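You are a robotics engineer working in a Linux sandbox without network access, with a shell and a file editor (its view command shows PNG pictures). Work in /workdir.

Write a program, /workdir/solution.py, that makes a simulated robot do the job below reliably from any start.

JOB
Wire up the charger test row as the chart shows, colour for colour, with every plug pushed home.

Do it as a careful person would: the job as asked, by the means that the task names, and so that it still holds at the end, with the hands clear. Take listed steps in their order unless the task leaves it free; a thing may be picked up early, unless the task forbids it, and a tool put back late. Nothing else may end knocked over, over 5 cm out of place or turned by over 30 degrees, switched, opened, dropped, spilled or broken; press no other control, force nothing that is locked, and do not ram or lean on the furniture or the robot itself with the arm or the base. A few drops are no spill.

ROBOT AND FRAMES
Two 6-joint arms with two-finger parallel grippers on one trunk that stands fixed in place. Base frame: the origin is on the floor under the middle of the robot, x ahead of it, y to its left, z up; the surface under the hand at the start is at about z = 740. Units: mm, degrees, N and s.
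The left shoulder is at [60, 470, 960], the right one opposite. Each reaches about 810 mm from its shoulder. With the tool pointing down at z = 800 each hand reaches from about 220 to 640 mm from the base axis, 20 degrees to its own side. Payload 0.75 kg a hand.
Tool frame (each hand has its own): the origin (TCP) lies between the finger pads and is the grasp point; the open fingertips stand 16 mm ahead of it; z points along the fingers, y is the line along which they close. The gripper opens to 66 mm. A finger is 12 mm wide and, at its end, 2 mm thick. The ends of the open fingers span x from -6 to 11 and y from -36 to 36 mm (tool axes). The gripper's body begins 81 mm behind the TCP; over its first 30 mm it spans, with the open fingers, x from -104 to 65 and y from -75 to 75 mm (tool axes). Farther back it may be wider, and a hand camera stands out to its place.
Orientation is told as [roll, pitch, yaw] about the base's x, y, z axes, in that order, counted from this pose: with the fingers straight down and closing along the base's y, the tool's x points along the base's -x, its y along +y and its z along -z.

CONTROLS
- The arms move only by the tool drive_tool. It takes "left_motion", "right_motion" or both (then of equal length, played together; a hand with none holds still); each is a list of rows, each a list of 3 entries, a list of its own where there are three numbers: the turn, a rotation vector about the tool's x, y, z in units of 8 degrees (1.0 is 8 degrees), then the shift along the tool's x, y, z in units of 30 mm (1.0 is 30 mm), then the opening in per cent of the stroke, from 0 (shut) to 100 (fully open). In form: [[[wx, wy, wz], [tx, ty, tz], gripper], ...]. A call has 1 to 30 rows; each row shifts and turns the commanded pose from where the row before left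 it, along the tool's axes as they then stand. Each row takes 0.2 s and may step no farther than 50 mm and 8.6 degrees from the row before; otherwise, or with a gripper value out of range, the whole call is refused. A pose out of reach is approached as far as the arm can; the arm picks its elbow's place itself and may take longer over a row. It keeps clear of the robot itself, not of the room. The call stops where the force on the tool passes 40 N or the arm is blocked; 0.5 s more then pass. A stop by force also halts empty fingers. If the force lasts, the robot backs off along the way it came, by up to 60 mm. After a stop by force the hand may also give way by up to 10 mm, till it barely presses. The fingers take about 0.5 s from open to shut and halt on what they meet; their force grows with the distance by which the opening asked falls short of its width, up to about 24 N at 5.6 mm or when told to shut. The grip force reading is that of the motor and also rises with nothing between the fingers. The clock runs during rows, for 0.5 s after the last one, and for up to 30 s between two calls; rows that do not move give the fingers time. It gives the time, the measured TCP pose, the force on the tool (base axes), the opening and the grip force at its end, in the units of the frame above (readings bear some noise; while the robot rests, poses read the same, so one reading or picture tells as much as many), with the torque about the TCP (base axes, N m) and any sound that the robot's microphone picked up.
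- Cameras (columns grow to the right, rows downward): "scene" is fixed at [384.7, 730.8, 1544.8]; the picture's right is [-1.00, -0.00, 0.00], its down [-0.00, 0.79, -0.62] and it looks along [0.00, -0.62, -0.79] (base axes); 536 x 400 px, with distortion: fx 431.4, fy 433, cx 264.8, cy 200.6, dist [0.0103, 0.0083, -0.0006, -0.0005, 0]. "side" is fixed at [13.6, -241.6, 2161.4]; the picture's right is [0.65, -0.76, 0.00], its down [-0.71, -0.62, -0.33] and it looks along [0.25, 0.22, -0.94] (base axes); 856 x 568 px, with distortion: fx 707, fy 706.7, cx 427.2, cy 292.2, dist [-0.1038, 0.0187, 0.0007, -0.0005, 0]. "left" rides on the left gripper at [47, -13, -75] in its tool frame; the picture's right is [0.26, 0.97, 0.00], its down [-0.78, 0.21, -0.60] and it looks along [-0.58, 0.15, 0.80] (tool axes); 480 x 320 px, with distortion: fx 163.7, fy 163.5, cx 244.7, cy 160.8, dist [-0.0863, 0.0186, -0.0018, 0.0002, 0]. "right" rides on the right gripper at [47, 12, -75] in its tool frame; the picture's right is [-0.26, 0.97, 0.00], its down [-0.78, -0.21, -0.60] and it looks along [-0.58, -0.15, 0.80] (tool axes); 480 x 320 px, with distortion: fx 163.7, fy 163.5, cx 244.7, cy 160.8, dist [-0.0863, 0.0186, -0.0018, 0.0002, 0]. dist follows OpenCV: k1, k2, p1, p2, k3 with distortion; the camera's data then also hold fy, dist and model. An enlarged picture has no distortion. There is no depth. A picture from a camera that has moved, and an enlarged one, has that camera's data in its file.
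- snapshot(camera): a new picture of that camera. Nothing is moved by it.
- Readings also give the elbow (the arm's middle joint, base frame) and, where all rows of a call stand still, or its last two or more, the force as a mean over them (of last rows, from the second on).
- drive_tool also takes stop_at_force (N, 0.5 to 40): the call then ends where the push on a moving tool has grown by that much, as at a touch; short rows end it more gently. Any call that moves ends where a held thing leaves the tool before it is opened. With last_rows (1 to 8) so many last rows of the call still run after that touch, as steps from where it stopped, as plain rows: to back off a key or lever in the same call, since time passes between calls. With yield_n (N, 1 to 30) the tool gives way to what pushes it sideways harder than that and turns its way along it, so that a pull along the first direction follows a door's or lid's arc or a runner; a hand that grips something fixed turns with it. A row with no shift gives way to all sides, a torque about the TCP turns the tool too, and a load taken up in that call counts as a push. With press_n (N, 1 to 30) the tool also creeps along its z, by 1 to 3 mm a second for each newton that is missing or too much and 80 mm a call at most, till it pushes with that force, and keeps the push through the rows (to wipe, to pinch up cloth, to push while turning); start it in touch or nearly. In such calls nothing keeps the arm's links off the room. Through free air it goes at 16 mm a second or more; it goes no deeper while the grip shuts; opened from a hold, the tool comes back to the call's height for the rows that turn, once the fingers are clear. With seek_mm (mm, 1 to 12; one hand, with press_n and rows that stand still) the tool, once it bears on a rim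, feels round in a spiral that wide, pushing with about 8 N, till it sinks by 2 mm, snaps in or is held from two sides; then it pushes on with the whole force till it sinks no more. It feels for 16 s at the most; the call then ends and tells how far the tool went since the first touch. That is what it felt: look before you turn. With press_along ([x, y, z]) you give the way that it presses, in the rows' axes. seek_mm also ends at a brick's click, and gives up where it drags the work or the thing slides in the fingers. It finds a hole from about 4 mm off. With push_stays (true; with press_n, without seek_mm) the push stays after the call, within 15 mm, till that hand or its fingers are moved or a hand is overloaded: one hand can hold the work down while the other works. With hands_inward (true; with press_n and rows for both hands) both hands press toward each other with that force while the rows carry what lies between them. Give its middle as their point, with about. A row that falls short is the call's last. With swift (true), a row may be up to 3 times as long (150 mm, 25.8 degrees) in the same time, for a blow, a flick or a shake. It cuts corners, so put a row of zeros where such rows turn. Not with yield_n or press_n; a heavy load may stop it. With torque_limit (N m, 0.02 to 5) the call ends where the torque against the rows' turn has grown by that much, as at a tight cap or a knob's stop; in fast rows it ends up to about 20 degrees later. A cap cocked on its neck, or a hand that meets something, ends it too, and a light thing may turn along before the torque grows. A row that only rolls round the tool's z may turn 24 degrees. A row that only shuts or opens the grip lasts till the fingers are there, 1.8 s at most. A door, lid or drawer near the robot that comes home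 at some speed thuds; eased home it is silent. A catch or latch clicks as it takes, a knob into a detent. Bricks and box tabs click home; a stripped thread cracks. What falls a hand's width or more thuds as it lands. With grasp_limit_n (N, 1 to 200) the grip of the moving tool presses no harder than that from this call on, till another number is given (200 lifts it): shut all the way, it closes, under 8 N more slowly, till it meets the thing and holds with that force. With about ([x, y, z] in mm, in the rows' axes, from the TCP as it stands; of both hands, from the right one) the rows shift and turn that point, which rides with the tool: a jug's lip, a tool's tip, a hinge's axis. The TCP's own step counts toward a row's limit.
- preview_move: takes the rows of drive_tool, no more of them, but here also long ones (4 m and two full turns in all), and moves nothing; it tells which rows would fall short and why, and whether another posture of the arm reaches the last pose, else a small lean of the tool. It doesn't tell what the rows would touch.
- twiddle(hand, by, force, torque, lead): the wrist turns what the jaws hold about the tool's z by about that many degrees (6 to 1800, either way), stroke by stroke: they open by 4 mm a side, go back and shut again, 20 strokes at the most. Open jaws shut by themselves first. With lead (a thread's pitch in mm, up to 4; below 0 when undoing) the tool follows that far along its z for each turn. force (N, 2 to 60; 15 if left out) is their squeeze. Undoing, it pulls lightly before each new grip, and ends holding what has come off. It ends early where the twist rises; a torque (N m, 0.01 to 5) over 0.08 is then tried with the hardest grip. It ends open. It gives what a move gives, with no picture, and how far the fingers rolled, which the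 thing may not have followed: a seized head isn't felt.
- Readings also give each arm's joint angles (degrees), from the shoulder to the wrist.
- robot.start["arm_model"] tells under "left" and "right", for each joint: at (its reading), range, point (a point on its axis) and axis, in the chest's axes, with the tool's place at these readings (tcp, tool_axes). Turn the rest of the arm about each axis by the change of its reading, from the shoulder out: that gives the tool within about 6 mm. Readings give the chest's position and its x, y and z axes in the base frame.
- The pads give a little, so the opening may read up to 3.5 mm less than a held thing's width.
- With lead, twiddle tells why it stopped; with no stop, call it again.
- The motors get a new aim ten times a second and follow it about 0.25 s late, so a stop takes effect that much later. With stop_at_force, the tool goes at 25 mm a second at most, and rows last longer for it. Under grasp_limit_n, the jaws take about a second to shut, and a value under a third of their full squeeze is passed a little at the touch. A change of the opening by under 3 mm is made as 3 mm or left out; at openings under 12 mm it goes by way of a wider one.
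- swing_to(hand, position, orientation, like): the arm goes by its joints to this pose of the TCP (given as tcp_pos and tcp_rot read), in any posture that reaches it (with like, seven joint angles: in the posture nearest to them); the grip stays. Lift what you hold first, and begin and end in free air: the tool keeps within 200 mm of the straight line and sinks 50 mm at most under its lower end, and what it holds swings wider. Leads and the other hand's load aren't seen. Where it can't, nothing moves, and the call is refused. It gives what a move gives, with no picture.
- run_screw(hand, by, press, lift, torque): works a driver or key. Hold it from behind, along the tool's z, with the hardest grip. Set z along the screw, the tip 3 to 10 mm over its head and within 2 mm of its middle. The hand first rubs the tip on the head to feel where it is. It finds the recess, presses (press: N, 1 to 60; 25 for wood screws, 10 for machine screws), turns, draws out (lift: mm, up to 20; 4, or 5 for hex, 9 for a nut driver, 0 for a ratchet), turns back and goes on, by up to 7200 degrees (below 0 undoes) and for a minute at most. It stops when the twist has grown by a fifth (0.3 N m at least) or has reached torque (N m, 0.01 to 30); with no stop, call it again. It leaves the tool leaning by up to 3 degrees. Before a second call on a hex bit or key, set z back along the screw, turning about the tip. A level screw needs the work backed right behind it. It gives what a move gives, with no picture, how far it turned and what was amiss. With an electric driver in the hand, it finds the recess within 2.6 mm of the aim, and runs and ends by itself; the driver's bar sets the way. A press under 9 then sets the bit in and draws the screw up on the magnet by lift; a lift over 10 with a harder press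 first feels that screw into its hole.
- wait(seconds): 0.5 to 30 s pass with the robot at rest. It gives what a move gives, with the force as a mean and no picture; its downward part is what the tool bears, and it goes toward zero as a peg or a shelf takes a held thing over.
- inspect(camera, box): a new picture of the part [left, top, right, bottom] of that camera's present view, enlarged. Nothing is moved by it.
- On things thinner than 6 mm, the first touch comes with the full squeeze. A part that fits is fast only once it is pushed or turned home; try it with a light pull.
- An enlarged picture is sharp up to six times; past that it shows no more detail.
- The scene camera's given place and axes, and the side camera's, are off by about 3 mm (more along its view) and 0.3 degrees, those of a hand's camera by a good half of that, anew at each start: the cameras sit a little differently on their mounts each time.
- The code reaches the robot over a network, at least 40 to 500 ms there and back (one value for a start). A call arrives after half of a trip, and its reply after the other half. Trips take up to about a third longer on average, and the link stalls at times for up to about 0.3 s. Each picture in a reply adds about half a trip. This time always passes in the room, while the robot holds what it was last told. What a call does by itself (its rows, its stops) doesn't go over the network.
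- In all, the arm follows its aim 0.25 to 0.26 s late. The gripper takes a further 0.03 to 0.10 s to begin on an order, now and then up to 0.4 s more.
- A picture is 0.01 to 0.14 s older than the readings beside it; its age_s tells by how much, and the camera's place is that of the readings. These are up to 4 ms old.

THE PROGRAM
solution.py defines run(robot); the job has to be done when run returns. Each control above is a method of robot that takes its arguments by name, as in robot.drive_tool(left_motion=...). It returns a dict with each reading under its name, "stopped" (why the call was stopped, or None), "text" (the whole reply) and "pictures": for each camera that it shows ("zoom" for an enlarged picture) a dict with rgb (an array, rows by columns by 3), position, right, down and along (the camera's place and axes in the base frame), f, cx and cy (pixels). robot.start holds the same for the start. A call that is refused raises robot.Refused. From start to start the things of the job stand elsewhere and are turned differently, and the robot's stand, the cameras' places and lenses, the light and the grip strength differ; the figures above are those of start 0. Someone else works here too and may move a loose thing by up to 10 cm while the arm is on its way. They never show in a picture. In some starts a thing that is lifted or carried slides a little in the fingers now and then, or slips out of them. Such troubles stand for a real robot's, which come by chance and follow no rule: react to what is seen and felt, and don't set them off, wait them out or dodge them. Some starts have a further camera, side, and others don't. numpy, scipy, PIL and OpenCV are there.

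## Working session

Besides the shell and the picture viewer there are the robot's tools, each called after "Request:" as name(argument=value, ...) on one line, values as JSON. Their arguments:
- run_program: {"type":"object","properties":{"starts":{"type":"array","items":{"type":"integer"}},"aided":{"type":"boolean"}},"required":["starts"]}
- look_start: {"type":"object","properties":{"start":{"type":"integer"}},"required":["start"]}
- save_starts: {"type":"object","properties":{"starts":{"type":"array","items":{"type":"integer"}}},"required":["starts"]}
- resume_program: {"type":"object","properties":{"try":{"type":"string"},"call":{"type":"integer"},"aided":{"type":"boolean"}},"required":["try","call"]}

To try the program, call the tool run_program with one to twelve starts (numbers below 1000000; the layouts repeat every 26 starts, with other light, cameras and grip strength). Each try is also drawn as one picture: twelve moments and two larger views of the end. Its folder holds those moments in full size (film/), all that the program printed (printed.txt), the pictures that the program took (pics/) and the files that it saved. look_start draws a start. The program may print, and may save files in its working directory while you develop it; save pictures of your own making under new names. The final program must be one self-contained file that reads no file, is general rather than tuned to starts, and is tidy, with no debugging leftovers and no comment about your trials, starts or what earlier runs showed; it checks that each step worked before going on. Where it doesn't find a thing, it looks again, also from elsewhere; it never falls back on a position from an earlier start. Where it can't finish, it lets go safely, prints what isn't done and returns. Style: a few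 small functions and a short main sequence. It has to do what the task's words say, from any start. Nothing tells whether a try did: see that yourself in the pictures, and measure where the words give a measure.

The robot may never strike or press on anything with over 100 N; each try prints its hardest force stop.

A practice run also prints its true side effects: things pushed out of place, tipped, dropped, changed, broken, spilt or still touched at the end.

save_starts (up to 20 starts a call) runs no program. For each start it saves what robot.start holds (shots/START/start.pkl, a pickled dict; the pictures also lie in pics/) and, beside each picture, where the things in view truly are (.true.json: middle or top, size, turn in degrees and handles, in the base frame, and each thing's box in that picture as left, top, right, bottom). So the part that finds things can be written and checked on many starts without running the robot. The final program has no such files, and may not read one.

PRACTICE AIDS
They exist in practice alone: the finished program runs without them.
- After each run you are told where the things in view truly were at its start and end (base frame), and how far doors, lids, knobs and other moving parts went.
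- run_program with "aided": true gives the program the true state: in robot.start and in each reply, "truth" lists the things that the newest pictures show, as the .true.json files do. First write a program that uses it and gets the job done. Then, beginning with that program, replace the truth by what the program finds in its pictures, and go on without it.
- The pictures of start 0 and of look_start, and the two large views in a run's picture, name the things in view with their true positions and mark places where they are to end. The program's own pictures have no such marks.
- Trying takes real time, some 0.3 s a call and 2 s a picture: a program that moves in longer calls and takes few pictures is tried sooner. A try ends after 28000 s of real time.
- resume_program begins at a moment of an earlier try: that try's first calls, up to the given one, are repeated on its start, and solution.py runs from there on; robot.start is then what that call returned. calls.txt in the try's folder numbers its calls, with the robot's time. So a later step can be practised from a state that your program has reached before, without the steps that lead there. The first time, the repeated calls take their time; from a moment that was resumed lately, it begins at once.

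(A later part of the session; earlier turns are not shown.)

```bash
cd /workdir && ls && wc -l src/*.py && cat build.sh && ls runs | tail -20
```

```text
D.pkl
F.pkl
H.pkl
P.pkl
__pycache__
a1.py
an8.py
an8b.py
an9.py
ba.py
base.py
build.sh
c1.py
c2.py
c3.py
c4.py
cal1.py
cc
ck.py
dbg.py
e1.py
e10.py
e2.py
e3.py
e4.py
e5.py
e6.py
e7.py
e8.py
e9.py
ed.py
en.py
g1.py
g2.py
g3.py
g4.py
g5.py
g6.py
ini.py
ins.py
jp.sh
jp2.sh
k1.py
k2.py
k3.py
k4.py
k5.py
k6.py
lib.py
libx.py
m.png
m2.png
m_scene0.png
m_scene12.png
m_scene18.png
m_scene24.png
m_scene6.png
mont.py
mos.py
mp.py
old
ortho.py
p1.py
p2.py
p3.py
pics
plot.py
pr.py
q1.py
reach.py
res.py
rows.pkl
rowv.py
rs.sh
runs
shots
solution.py
src
start0
t1.py
t10.py
t11.py
t2.py
t3.py
t4.py
t5.py
t6.py
t7.py
t8.py
t8b.py
t9.py
trk.py
v.sh
w.sh
x1.py
x_hoist.py
xx.py
  259 src/arm.py
  186 src/geo.py
 1018 src/job.py
  182 src/model.py
  396 src/vision.py
 2041 total
#!/bin/bash
# dev build (with logging) by default; "./build.sh final" strips the lines marked #D
cd /workdir; S="src/geo.py src/model.py src/vision.py src/arm.py src/job.py"
if [ "$1" = final ]; then cat $S | grep -v '#D$' > solution.py; else cat $S dbg.py "$@" > solution.py; fi
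cat $S dbg.py libx.py | sed "s/LOG=open('o.txt','w')/LOG=sys.stdout/" > lib.py
python3 -m py_compile solution.py
027_start16
027_start17
027_start18
027_start4
027_start8
027_start9
028_start11
029_start11
030_start17
030_start4
030_start8
030_start9
031_start10
031_start12
031_start14
031_start16
031_start18
031_start19
031_start4
031_start8
```

```bash
cd /workdir && sed -n 1,520p src/job.py
```

```text
# ---------------------------------------------------------------- planning

MOST_TRIES = 26                                         # for one socket
WEDGE = 6.0                                             # an opening that neither pinches nor gathers cords
PINCH = 16.0                                            # the opening with which the fingers come down around a cord
Job = namedtuple('Job', 'colour socket plug hoist')     # hoist: None, or how the lead is lifted clear and laid anew
Hoist = namedtuple('Hoist', 'arm spot')                 # spot is where the held plug is at the end of that
Way = namedtuple('Way', 'cost kind arm tilt held')      # held is the pose of what is taken in the tool's frame
NO_WAY = Way(np.inf, None, None, None, None)


def cheapest(ways):
    return min([NO_WAY, *ways], key=first)


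def jaws(colour, held=np.eye(4)):
    """The opening with which the fingers come down around a plug's body, or its neck if it is to be held there."""
    return PINCH if apply(inverse(held), 12 * Z)[0] < NECK + 4 else 2 * half_size(colour)[1] + 11


@lru_cache(None)
def hold(tilt, roll=0, along=-1, depth=4.8, yaw=0):
    """A plug's pose in the tool's frame: the hand leans back by tilt and aside by roll,
    and its fingertips reach depth below the plug's axis."""
    axes = euler(roll, 0, 0) @ euler(0, -tilt, yaw) @ FINGERS_DOWN
    lowest = (corners((-6.2, -12, 16.3), (6.2, 12, 16.3)) @ axes.T)[:, 2].min()
    return inverse(pose(along * X - axes[:, 2] * (lowest + depth) / axes[2, 2], axes))


def is_in_socket(plug):
    return plug[2, 3] > 22 and plug[0, 3] > -TIP - 3


def unrolled(plug):
    return rolled(plug, -roll_of(plug))


def twist(held, period=180):
    """How far the pads are rolled about a held plug's axis from lying flat on its sides."""
    return wrapped(np.degrees(np.arctan2(held[1, 2], held[1, 1])), period)


def tilt_of(held):
    return np.degrees(np.arctan2(held[2, 0], -held[0, 0]))


def upright(held, colour):
    """Of the poses in which a held plug looks the same, the one with its top toward the hand."""
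    return min((rolled(held, roll) for roll in range(0, 360, period(colour))), key=lambda T: T[0, 0] * T[1, 1])


def misfit(held, colour, opening):
    """How far the opening of the fingers is from what they would read on a plug held like this."""
    return abs(3 + 2 * (half_size(colour) - 2) @ abs(held[1, :3]) - opening)


def pinched(held, colour, opening):
    """The poses that a plug may have once the pads have shut on it, the likeliest first."""
    ahead = unit(held[:3, 0] * [1, 0, 1])
    held = pose(held[:3, 3] * [1, 0, 1], turn(np.cross(held[:3, 0], ahead)) @ held[:3, :3])
    flat = round(twist(held, 90))
    poses = [upright(rolled(held, roll), colour) for roll in {0, flat, flat + 90 * (colour in USB)}]
    return sorted(poses, key=lambda T: misfit(T, colour, opening))


class Cell:
    """The robot and what is known of its workplace."""

    def __init__(self, robot, row):
        self.calibration = Calibration(row)
        self.arms = [Arm(robot, side, self.calibration) for side in ('left', 'right')]
        self.bench = Bench(row)
        self.wired = set()
        self.hanging = []           # jobs for plugs that are in their sockets but not home
        self.tries = Counter()      # by socket, and failed pushes by socket and arm
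        self.fumbles = Counter()    # failed picks in a row, by socket
        self.tugs, self.reseats = Counter(), Counter()
        self.visited = {colour: [] for colour in LEADS}         # where each lead has been taken from
        self.active = self.lead = None
        self.on_top = False         # whether the lead in work is known to lie on top of all others

    @property
    def row(self):
        return self.arms[0].errors[0]

    @property
    def obstacles(self):
        return BOXES + [(socket - np.array([42, 9, 7]), socket + np.array([0, 9, 7])) for socket in self.wired]

    def heard(self, sound):
        return sum(arm.sounds.count(sound) for arm in self.arms)

    def open_sockets(self, colour):
        return [socket for socket in CHART[colour] if socket not in self.wired]

    def slack(self, colour, points):
        """How much of a lead is left over when it runs from its wired end to points."""
        for end in set(CHART[colour]) & self.wired:
            return lead_length(colour) - 45 - np.linalg.norm(points[..., :2] - (end - 45 * X)[:2], axis=-1)
        return np.full(points.shape[:-1], 1000.0)

    def room(self, T, opening):
        """The gap between the fixed things and the hand at a pose or on its way down to it."""
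        points = apply(T, hand_points(opening))
        low = points[points[:, 2] < 100]
        near = low[low[:, 0] > -60]
        return min(apply(self.row, low)[:, 0].min(initial=np.inf) - STAND[1][0],
                   points[hand_points(opening)[:, 2] < -10, 2].min() - 4,
                   *(gap_to(near, *box) for box in self.obstacles))

    def effort(self, arm, T, opening, margin=4.0):
        """The cost of bringing a hand down to a pose: infinite if it can't get there."""
        cost = arm.strain(T) + 0.3 * arm.strain(raised(T, 70))
        room = self.room(T, opening) if cost < np.inf else 0
        return cost + max(0, margin + 4 - room) / 6 if room > margin else np.inf

    def park(self, arm):
        side = 1 if arm.side == 'left' else -1
        arm.travel(arm.posture(inverse(self.row) @ pose([330, side * 440, BENCH_HEIGHT + 240], FINGERS_DOWN)))

    def use(self, arm):
        """Give one arm the room over the bench."""
        if self.active not in (None, arm):
            self.park(self.active)
        self.active = arm
        return arm

    def note(self, view):
        self.bench.paint(view, self.row, self.obstacles)


def best_roll(cell, arm, held, colour, socket):
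    """Cost and roll of the easiest way to push a held plug into its socket."""
    opening, plumb = 2 * half_size(colour)[1] + 4, -twist(held)
    rolls = [0] if colour in USB else plumb + np.array([0, -12, 12, -24, 24])
    efforts = [cell.effort(arm, seated(socket, roll) @ inverse(held), opening, margin=0.5) for roll in rolls]
    return min((effort + abs(roll - plumb) / 30, roll) for effort, roll in zip(efforts, rolls))


def insertions(cell, colour, socket):
    """The hands and holds with which a socket can be served, if not far worse than the best."""
    ways = []
    for arm, tilt in product(cell.arms, (20, 25, 30, 35, 39)):
        cost = best_roll(cell, arm, hold(tilt), colour, socket)[0] + 1.5 * cell.tries[socket, arm]
        ways.append(Way(cost + abs(tilt - 31) / 25, 'insert', arm, tilt, hold(tilt)))
    return [way for way in ways if way.cost < cheapest(ways).cost + 1.2]


def direct_way(cell, job, ways):
    """The easiest of these ways for a plug as it lies. A rolled one is taken high up, with the hand rolled too."""
    roll, options = roll_of(job.plug), []
    leans = {0, int(np.clip(roll / 2, -24, 24)) * (abs(roll) > 8)}
    shallow = abs(roll) > 8 or cell.bench.clutter(job.colour, job.plug) > 0.02
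    for way, lean in product(ways, leans):
        held = hold(way.tilt, lean, depth=2.5 + abs(lean) / 5) if shallow else way.held
        T = unrolled(job.plug) @ inverse(held)
        effort = cell.effort(way.arm, T, jaws(job.colour))
        winds = effort < 2.5 and not job.hoist and way.arm.winds(T, seated(job.socket) @ inverse(way.held))
        if effort < 2.5 and abs(roll - lean) < 27 and not winds:
            options.append(way._replace(cost=way.cost + 0.5 * effort + abs(roll - lean) / 20, held=held))
    return cheapest(options)


def staging_way(cell, colour, plug, arms):
    """The easiest grasp of any kind. Among other leads the fingertips stay above their cords."""
    along = min((-1, -7, 6), key=lambda along: cell.bench.clutter(colour, plug, along) + abs(along + 1) / 150)
    depth = 2.0 if cell.bench.clutter(colour, plug, along) > 0.02 else 4.8
    ways, best = [], (roll_of(plug) if abs(roll_of(plug)) < 52 else wrapped(roll_of(plug), 90)) / 2
    for arm, tilt, roll, yaw in product(arms, (5, 20, 35), (0, -12, 12, -22, 22), (0, 180)):
        held = hold(tilt, roll, along, max(depth, min(5.5, abs(roll) / 4)), yaw)
        cost = cell.effort(arm, unrolled(plug) @ inverse(held), jaws(colour))
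        ways.append(Way(cost + abs(roll - best) / 15 + yaw / 120 + abs(tilt - 20) / 60, 'stage', arm, tilt, held))
    return cheapest(ways)


def turning_way(cell, job):
    """The easiest grasp at the round neck of a plug on its side, with the hand rolled so that it can lay it flat."""
    ways, side = [], (-1) ** cell.tries[job.socket]
    for arm, tilt, roll, yaw in product(cell.arms, (0, 10, 20), (-32, -24, 24, 32), (0, 180)):
        held = hold(-tilt if yaw else tilt, roll, NECK, 3 + abs(roll) / 5 + tilt / 10, yaw)
        left = abs(wrapped(roll_of(job.plug) - roll, 180))
        cost = cell.effort(arm, unrolled(job.plug) @ inverse(held), PINCH) if left < 80 else np.inf
        ways.append(Way(cost + left / 15 + abs(tilt - 10) / 30 + (roll * side < 0), 'turn', arm, tilt, held))
    return cheapest(way for way in ways if way.cost < 9)


def plan(cell, job):
    """How to take a plug: straight for its socket if that can be done, else to lay it somewhere better."""
    clear = cell.bench.clutter(job.colour, job.plug) < 0.04 + 0.025 * cell.tries[job.socket]
    way, arms = NO_WAY, [job.hoist.arm] if job.hoist else cell.arms
    if clear and cell.fumbles[job.socket] % 4 < 2:
        way = direct_way(cell, job, [way for way in insertions(cell, job.colour, job.socket) if way.arm in arms])
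    if job.colour in USB and abs(roll_of(job.plug)) > 50 and cell.fumbles[job.socket] % 4 < 2:
        way = turning_way(cell, job)
    return way if way.kind else staging_way(cell, job.colour, job.plug, arms)


def may_tug(cell, job):
    return not is_in_socket(job.plug) and cell.tugs[job.socket] < 2 + cell.tries[job.socket] // 4


def is_buried(cell, job):
    """Whether a plug lies under another lead, or has proved too hard to take where it is."""
    patience = 0 if cell.bench.neighbours(job.colour, job.plug) else 2
    return cell.bench.cover(job.colour, job.plug) > 0.07 or cell.fumbles[job.socket] > patience


def tugging_way(cell, colour, point, known):
    """A way to pinch a lead's cord near a point, where no other lies, and the piece of cord that it is for.
    The piece must also lie on a known track: one that shows in the same place from two sides is not in the air."""
    bench, pieces = cell.bench, []
    shunned = [(end, 110) for end in set(CHART[colour]) & cell.wired] + [(T[:3, 3], 35) for T in bench.plugs(colour)]
    foreign, track = bench.foreign(colour), cv2.dilate(np.uint8(known), np.ones((3, 3)))
    for piece in bench.cord_pieces(colour):
        near, far = (bench.share(foreign, piece, *np.outer(size, np.linspace(-1, 1, 19))) for size in ((9, 11), (22, 18)))
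        if near < 0.02 and all(distance(piece[:3, 3], place) > radius for place, radius in shunned):
            strayed = 1 - bench.share(track, piece, np.linspace(-10, 10, 11), [0])
            tried = sum(distance(piece[:3, 3], place) < 25 for place in cell.visited[colour])
            pieces.append((distance(piece[:3, 3], point) / 40 + 8 * far + 3 * strayed + 1.5 * tried, piece))
    best = NO_WAY, None
    for cost, piece in sorted(pieces, key=first):
        if cost > best[0].cost:
            break
        for arm, tilt, roll, yaw in product(cell.arms, (2, 12), (0, -14, 14), (0, 180)):
            held = hold(tilt, roll, 0, CORD, yaw)
            total = cost + cell.effort(arm, piece @ inverse(held), PINCH) + abs(roll) / 10 + tilt / 30
            if total < best[0].cost:
                best = Way(total, 'tug', arm, tilt, held), piece
    return best


def trailed(start, goals, end):
    """Where a plug comes to lie (x, y, yaw) when its cord is drawn straight from a start to each of these goals."""
    trail, ends = distance(start[:2], end[:2]), np.tile(end[:2], (len(goals), 1))
    for pinch in np.linspace(start[:2], goals[:, :2], 12):
        ahead = unit(ends - pinch)
        ends = pinch + ahead * np.minimum(trail, np.linalg.norm(ends - pinch, axis=1, keepdims=True))
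    return np.c_[ends, np.degrees(np.arctan2(ahead[:, 1], ahead[:, 0]))]


def tug_shift(cell, job, way, piece, end):
    """The level shift of a pinched piece of cord that best draws the lead's end to an open place."""
    start, colour = piece[:3, 3], job.colour
    shifts = np.array([size * euler(0, 0, angle) @ X for size, angle in product(range(40, 161, 20), range(0, 360, 15))])
    goals = start + shifts
    places = trailed(start, goals, end)
    drawn = np.linalg.norm(places[:, :2] - end[:2], axis=1)
    swing = wrapped(places[:, 2] - np.degrees(np.arctan2(*(end - start)[1::-1])))
    path = np.linspace(np.r_[start[:2], 0], np.c_[goals[:, :2], places[:, 2]], 10)
    crossed = np.mean([crowding(cell, colour, step) for step in path], axis=0)
    costs = (25 * crowding(cell, colour, places) + (8 * crossed + 0.3) * np.linalg.norm(shifts, axis=1) / 60
             + np.maximum(0, 45 - drawn) / 8 + np.maximum(0, abs(places[:, 0] + 160) - 50) / 20 + (swing / 70) ** 2
             + abs(places[:, 1] - job.socket[1]) / 400)
    allowed = (abs(goals[:, 0] + 170) < 100) & (cell.slack(colour, goals) > distance(start, end) + 20)
    best = np.inf, np.zeros(3)
    for cost, shift in sorted(zip(costs[allowed], shifts[allowed]), key=first):
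        if cost < best[0]:
            effort = cell.effort(way.arm, pose(shift + 10 * Z) @ piece @ inverse(way.held), PINCH)
            best = min(best, (cost + effort / 2, shift), key=first)
    return best[1]


def crowding(cell, colour, places):
    """How much of the room that a plug and the fingers need at these places is taken by other leads."""
    return cell.bench.shares(cell.bench.foreign(colour), places, np.linspace(-24, 28, 14), np.linspace(-30, 30, 16))


def staging_spots(cell, job):
    """Costs and poses of places within the lead's reach where a plug might be laid, the cheapest first.
    A cord keeps a sharp bend, so the plug should point away from where its cord comes from."""
    colour, socket, plug, hoist = job
    places = np.array(list(product(range(-240, -90, 20), range(-440, 441, 20), range(-90, 91, 30))), float)
    places = places[cell.slack(colour, places) > 60]
    shift, trail = (places[:, :2] - apply(plug, -back * X)[:2] for back in (0, 120))
    shift, swing = np.linalg.norm(shift, axis=1), wrapped(places[:, 2] - heading(plug))
    bend = swing - wrapped(np.degrees(np.arctan2(trail[:, 1], trail[:, 0])) - heading(plug))
    tried = sum(np.exp(-(np.linalg.norm(places[:, :2] - place[:2], axis=1) / 40) ** 2) for place in cell.visited[colour])
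    idle = (shift < 35) & (abs(swing) < 25) & (not hoist)
    costs = (25 * crowding(cell, colour, places) + shift / 200 + (bend / 90) ** 2 + 2 * idle + 0.4 * tried
             + np.linalg.norm(places[:, :2] - socket[:2], axis=1) / 300 + abs(places[:, 2]) / 200)
    return [(costs[i], lying(*places[i])) for i in np.argsort(costs)[:1500]]


def release_pose(spot, held, colour, lean):
    """The tool's pose that lays a held plug on a spot with the hand rolled by lean."""
    T = rolled(spot, lean - twist(held)) @ inverse(held)
    points = hand_points(jaws(colour, held))
    heights = apply(T, points)[:, 2] - 8 * (points[:, 2] < -10)
    return raised(T, 2.5 - min(heights.min(), underside(T @ held, colour) + 1))


def unhandy(cell, job, spot, ways):
    """A cost for the chance that a plug laid on a spot can't go straight to its socket by one of these ways."""
    jobs = (job._replace(plug=spot @ pose(axes=euler(0, 0, off)), hoist=None) for off in (0, -20, 20))
    return 0.9 * sum(direct_way(cell, turned, ways).cost >= cheapest(ways).cost + 1.2 for turned in jobs)


def staging_pose(cell, job, arm, held):
    """The tool's pose that lays a held plug flat where it can go straight to its socket, or the next best thing."""
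    colour, lean, ways = job.colour, twist(held), insertions(cell, job.colour, job.socket)
    start = release_pose(lying(*job.plug[:2, 3], heading(job.plug)), held, colour, 0)
    least, best = np.inf, start
    for cost, spot in staging_spots(cell, job):
        for most, extra in ((45, 0), (20, min(abs(lean) - 20, 25) / 10))[:1 + (abs(lean) > 20)]:
            if cost + extra < least:
                T = release_pose(spot, held, colour, np.clip(lean, -most, most))
                if cell.effort(arm, T, jaws(colour, held), margin=6) < 2 and not arm.winds(start, T):
                    least, best = min((least, best), (cost + extra + unhandy(cell, job, spot, ways), T), key=first)
    return best


def aloft(arm, held, point, yaw, pitch, turns=(0, -20, 20)):
    """Cost and pose of the tool that holds a plug at a point most easily, about in a direction and tipped up."""
    grip, options = inverse(rolled(held, -twist(held))), []
    for aside, extra in product(turns, (0, -20, 20, 35)):
        T = pose(point, euler(0, -max(0, pitch + extra), yaw + aside)) @ grip
        options.append((arm.strain(T) + abs(aside) / 40 + abs(extra) / 40, T))
        if options[0][0] < 0.5:
            break
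    return min(options, key=first)


def peeling(arm, held, colour, end):
    """Costs and tool poses along the arc on which a held plug peels its lead off the bench, toward the other end."""
    plug, length, turns = arm.tool @ held, lead_length(colour), (0, -30, 30, -60, 60, -90, 90, -135, 135)
    feet = np.linspace(end, plug[:3, 3], 11)[1:] * [1, 1, 0]
    tops = [aloft(arm, held, foot + (length + 35) * Z, heading(plug), 40, turns) for foot in feet]
    best = np.argmin([cost + i / 2 for i, (cost, _) in enumerate(tops)])
    out, yaw = plug[:3, 3] * [1, 1, 0] - feet[best], heading(tops[best][1] @ held)
    return [aloft(arm, held, feet[best] + np.cos(angle) * out + np.sin(angle) * (length - 45) * Z,
                  heading(plug) + wrapped(yaw - heading(plug)) * angle / 2, 40 * np.sin(angle), turns)
            for angle in np.radians((25, 55))] + [tops[best]]


def paying_out(arm, held, colour, spot):
    """Costs and tool poses along the arc on which a hanging lead is laid straight behind a spot for its held plug."""
    radius = lead_length(colour) - 35
    yield aloft(arm, held, apply(spot, [-radius, 0, radius + 70]), heading(spot), 40)
    for angle in (*np.radians((85, 60, 38)), np.arcsin(100 / radius)):
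        point = apply(spot, radius * np.array([np.cos(angle) - 1, 0, np.sin(angle)]))
        yield aloft(arm, held, point, heading(spot), 40 * np.sin(angle))


def laying_sites(cell, job, direct):
    """Costs and poses of both plugs for the lines on which a hanging lead might be laid, the cheapest first."""
    colour, socket, _, _ = job
    length, (other,) = lead_length(colour) - 5, set(CHART[colour]) - {socket}
    ends = np.array(list(product(range(-270, -50, 15), range(-540, 541, 20), range(40, 141, 10))), float)
    ends[:, 2] *= np.sign(other[1] - socket[1])
    spots = ends - np.c_[length * np.cos(np.radians(ends[:, 2])), length * np.sin(np.radians(ends[:, 2])), 0 * ends[:, 2] + 180]
    inside = np.all([(abs(p[:, 0] + 162) < 110) & (abs(p[:, 1]) < 550)
                     & (apply(cell.row, p * [1, 1, 0])[:, 0] > STAND[1][0] + 45) for p in (ends, spots)], axis=0)
    ends, spots = ends[inside], spots[inside]
    drag = np.maximum(0, np.linalg.norm(ends[:, :2] - (socket - 70 * X)[:2], axis=1) - (length - 55))
    costs = (25 * crowding(cell, colour, ends) + (0 if direct else 10) * crowding(cell, colour, spots) + drag / 40
             + np.linalg.norm(ends[:, :2] - other[:2], axis=1) / 300 + ((spots[:, :2] - socket[:2]) ** 2).sum(1) / 200 ** 2)
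    return [(costs[i], lying(*spots[i]), lying(*ends[i])) for i in np.argsort(costs)[:1500]]


def best_laying(cell, job, way):
    """Cost and spot of the held plug for the best line to lay a hanging lead on, with its other plug at hand."""
    other = job._replace(socket=(set(CHART[job.colour]) - {job.socket}).pop())
    ways, best, tried = insertions(cell, job.colour, other.socket), (np.inf, None), 0
    for cost, spot, end in laying_sites(cell, job, way.kind == 'insert'):
        if cost > best[0] or tried == 30:
            break
        arc = paying_out(way.arm, way.held, job.colour, spot)
        if all(effort < 2 for effort, _ in arc):
            best, tried = min(best, (cost + unhandy(cell, other, end, ways), spot), key=first), tried + 1
    return best


def hoisting_job(cell, jobs):
    """The best job that lifts a lead clear by one of these plugs and takes it toward either socket, or None."""
    colour, options = jobs[0].colour, []
    for (_, _, plug, _), arm, socket in product(jobs, cell.arms, CHART[colour]):
        job = Job(colour, socket, plug, Hoist(arm, None))
        way = plan(cell, job)
        if way.kind:
            tried = sum(distance(plug[:3, 3], place) < 25 for place in cell.visited[colour])
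            options.append((way.cost + 2.5 * (way.kind != 'insert') + 1.5 * tried + cell.tries[socket] / 2
                            + 10 * cell.bench.clutter(colour, plug) + 20 * cell.bench.cover(colour, plug), job, way))
    best = np.inf, None
    for cost, job, way in sorted(options, key=first):
        if cost < best[0]:
            more, spot = best_laying(cell, job, way)
            log('   hoist?', job.socket[1], job.plug[:2, 3], way.arm.side, way.kind, round(cost, 1), round(more, 1), spot is not None and pp(spot))  #D
            best = min(best, (cost + more, job._replace(hoist=Hoist(way.arm, spot))), key=first)
    return best[1]


def loose_ends(cell, colour):
    """A job for each loose plug of a lead on the map, else one without a plug for each open socket."""
    sockets = cell.open_sockets(colour)
    plugs = cell.bench.plugs(colour)[:len(sockets)] if sockets else []
    middle = np.mean([plug[1, 3] for plug in plugs]) if len(plugs) > 1 else None
    lefts = [plug[1, 0] > 0 if middle is None else plug[1, 3] > middle for plug in plugs]
    jobs = [Job(colour, sockets[0 if is_left else -1], plug, None) for plug, is_left in zip(plugs, lefts)]
    jobs = jobs or [Job(colour, socket, None, None) for socket in sockets]
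    return [job for job in jobs if cell.tries[job.socket] < MOST_TRIES]


def pull(job):
    """How far a plug's way to its socket draws its lead along. Below 0 it folds the cord back."""
    return (job.socket[1] - job.plug[1, 3]) * (1 if job.socket == CHART[job.colour][0] else -1)


def covered(cell, colour):
    """How much of the loose leads lies where a lead's loop will."""
    (left, right), bench = np.array(CHART[colour])[:, 1], cell.bench

    def inside(points):
        return (points[..., 0] > -(200 if colour in LONG else 150)) & (abs(points[..., 1] - (left + right) / 2) < (left - right) / 2 + 30)

    loose = [other for other in LEADS if other != colour and cell.open_sockets(other)]
    return sum((0.4 if other in LONG else 1) * (min(1, (bench.traced(other) & inside(bench.POINTS)).sum() / 60)
               + sum(inside(plug[:3, 3]) for plug in bench.plugs(other))) for other in loose)


def next_lead(cell):
    """The lead to go on with: a begun one, else the one that will cover least of the others. The long ones go last."""
    def cost(colour):
        sockets = cell.open_sockets(colour)
        return (8 * len(sockets) - 3 * (colour == cell.lead) + 4 * (colour in LONG) + covered(cell, colour)
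                + 1.5 * max(0, sum(cell.tries[socket] for socket in sockets) - 4) + 2 * (not cell.bench.plugs(colour)))

    return min((colour for colour in LEADS if loose_ends(cell, colour)), key=cost, default=None)


def needs_hoist(cell, job):
    """Whether a loose lead may lie under another, or its other plug would be dragged over the bench."""
    colour, plugs = job.colour, cell.bench.plugs(job.colour)[:2]
    drags = max(distance(plug[:3, 3], job.socket - 70 * X) for plug in plugs) > lead_length(colour) + 20
    under = colour not in LONG or any(cell.bench.touches(colour, other) for other in LEADS if other not in LONG)
    return len(cell.open_sockets(colour)) == 2 and (drags or under and not cell.on_top)


def next_job(cell, colour):
    """The end of a lead to go on with, and how."""
    def cost(job):
        by_stand = (cell.row @ job.plug)[0, 3] < STAND[1][0] + 40
        return (10 * cell.bench.clutter(colour, job.plug) - job.plug[0, 3] / 60 + 1.5 * by_stand
                + 1.5 * max(0, cell.tries[job.socket] - 3) - max(0, pull(job)) / 60)

    jobs = loose_ends(cell, colour)
    if jobs[0].plug is None:
        return jobs[0]
    job = min(jobs, key=cost)
    return needs_hoist(cell, job) and hoisting_job(cell, jobs) or job


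# ---------------------------------------------------------------- looking

def locate_row(robot):
    """The row's pose in the base frame, from the camera that shows it best. The hands move aside if they hide it."""
    found, aside = [], [[0, 0, 0], [0, 1, 0], 100]
    for _ in range(3):
        for camera in ('scene', 'side', 'left', 'right'):
            if camera in robot.start['pictures']:
                box = [0, 0, *robot.start['pictures'][camera]['rgb'].shape[1::-1]]
                found.append(find_row(View(robot.inspect(camera=camera, box=box)['pictures']['zoom'])))
                log('row', camera, found[-1][0], pp(found[-1][1]))  #D
                if found[-1][0] > 1.0:
                    return found[-1][1]
        robot.drive_tool(left_motion=[aside] * 4, right_motion=[[aside[0], [0, -1, 0], 100]] * 4)
    return max(found, key=first)[1]


def calibrate(cell):
    """Show each hand's camera the row from several sides."""
    for arm in cell.arms:
        cell.park(arm)
    for arm, side in zip(cell.arms, (1, -1)):
        sound = 0
        for x, y, tilt, yaw in ((-110, 280, 5, 0), (-110, 170, 30, -20), (-120, 330, 25, -60), (-130, 220, 20, 50),
                                (-150, 250, 15, 20), (-140, 360, 10, -30), (-160, 140, 25, 0)):
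            q = arm.solve(pose([x, side * y, 125], euler(0, -tilt, side * yaw) @ FINGERS_DOWN))
            if sound < 4 and q is not None:
                cell.use(arm).travel(q)
                view = arm.look(balance=True)
                fit = cell.calibration.update(arm, view, span=(7, 3, 2, 2)[sound])
                sound += fit is not None
                log('cal', arm.side, fit and (fit.found, round(fit.share, 2)), arm.errors[1], pp(cell.row))  #D


def overlook(cell, point, zoom, height=290):
    """Look at a point from above, with the hand that gets there more easily, and note what lies there."""
    views = []
    for arm, tilt, aside in product(cell.arms, (5, -10, 20, -25), (0, 0.3, -0.2)):
        sight = np.array([-np.tan(np.radians(tilt + 7)), aside if arm.side == 'left' else -aside, 1])
        camera, axes = point + height * sight, euler(0, -tilt, 0) @ FINGERS_DOWN
        T = pose(camera - axes @ arm.camera[:3, 3], axes)
        blocked = hidden(point[None] - 12 * X, unit(sight)[None], cell.row, BOXES)[0] or camera[0] > -10
        cost = arm.strain(T) + 5 * blocked + 3 * abs(aside) + abs(tilt - 5) / 30 + 0.5 * (arm is not cell.active)
        views.append((cost, arm, T))
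    _, arm, T = min(views, key=first)
    cell.bench.stale[cell.bench.within(point, 30)] = False
    cell.use(arm).grip = 66.0
    arm.travel(arm.posture(T))
    view = arm.look(point, zoom, balance=True)
    cell.calibration.update(arm, view)
    cell.note(view)
    rec_view(arm, view, ('survey', point)); log('  look', point, arm.side); show(view, 'survey', row=True)  #D
    return view


def survey(cell, colour=None):
    """Look over the bench: all of it, or until a plug of this colour turns up."""
    while not (colour and cell.bench.plugs(colour)):
        point = cell.bench.stalest(colour)
        if point is None:
            break
        attempt(cell, overlook, point, 1.7)


def fresh_job(cell):
    """The next job, chosen on a map that is up to date: all over for a new lead, along the cord for a begun one."""
    if cell.hanging:
```

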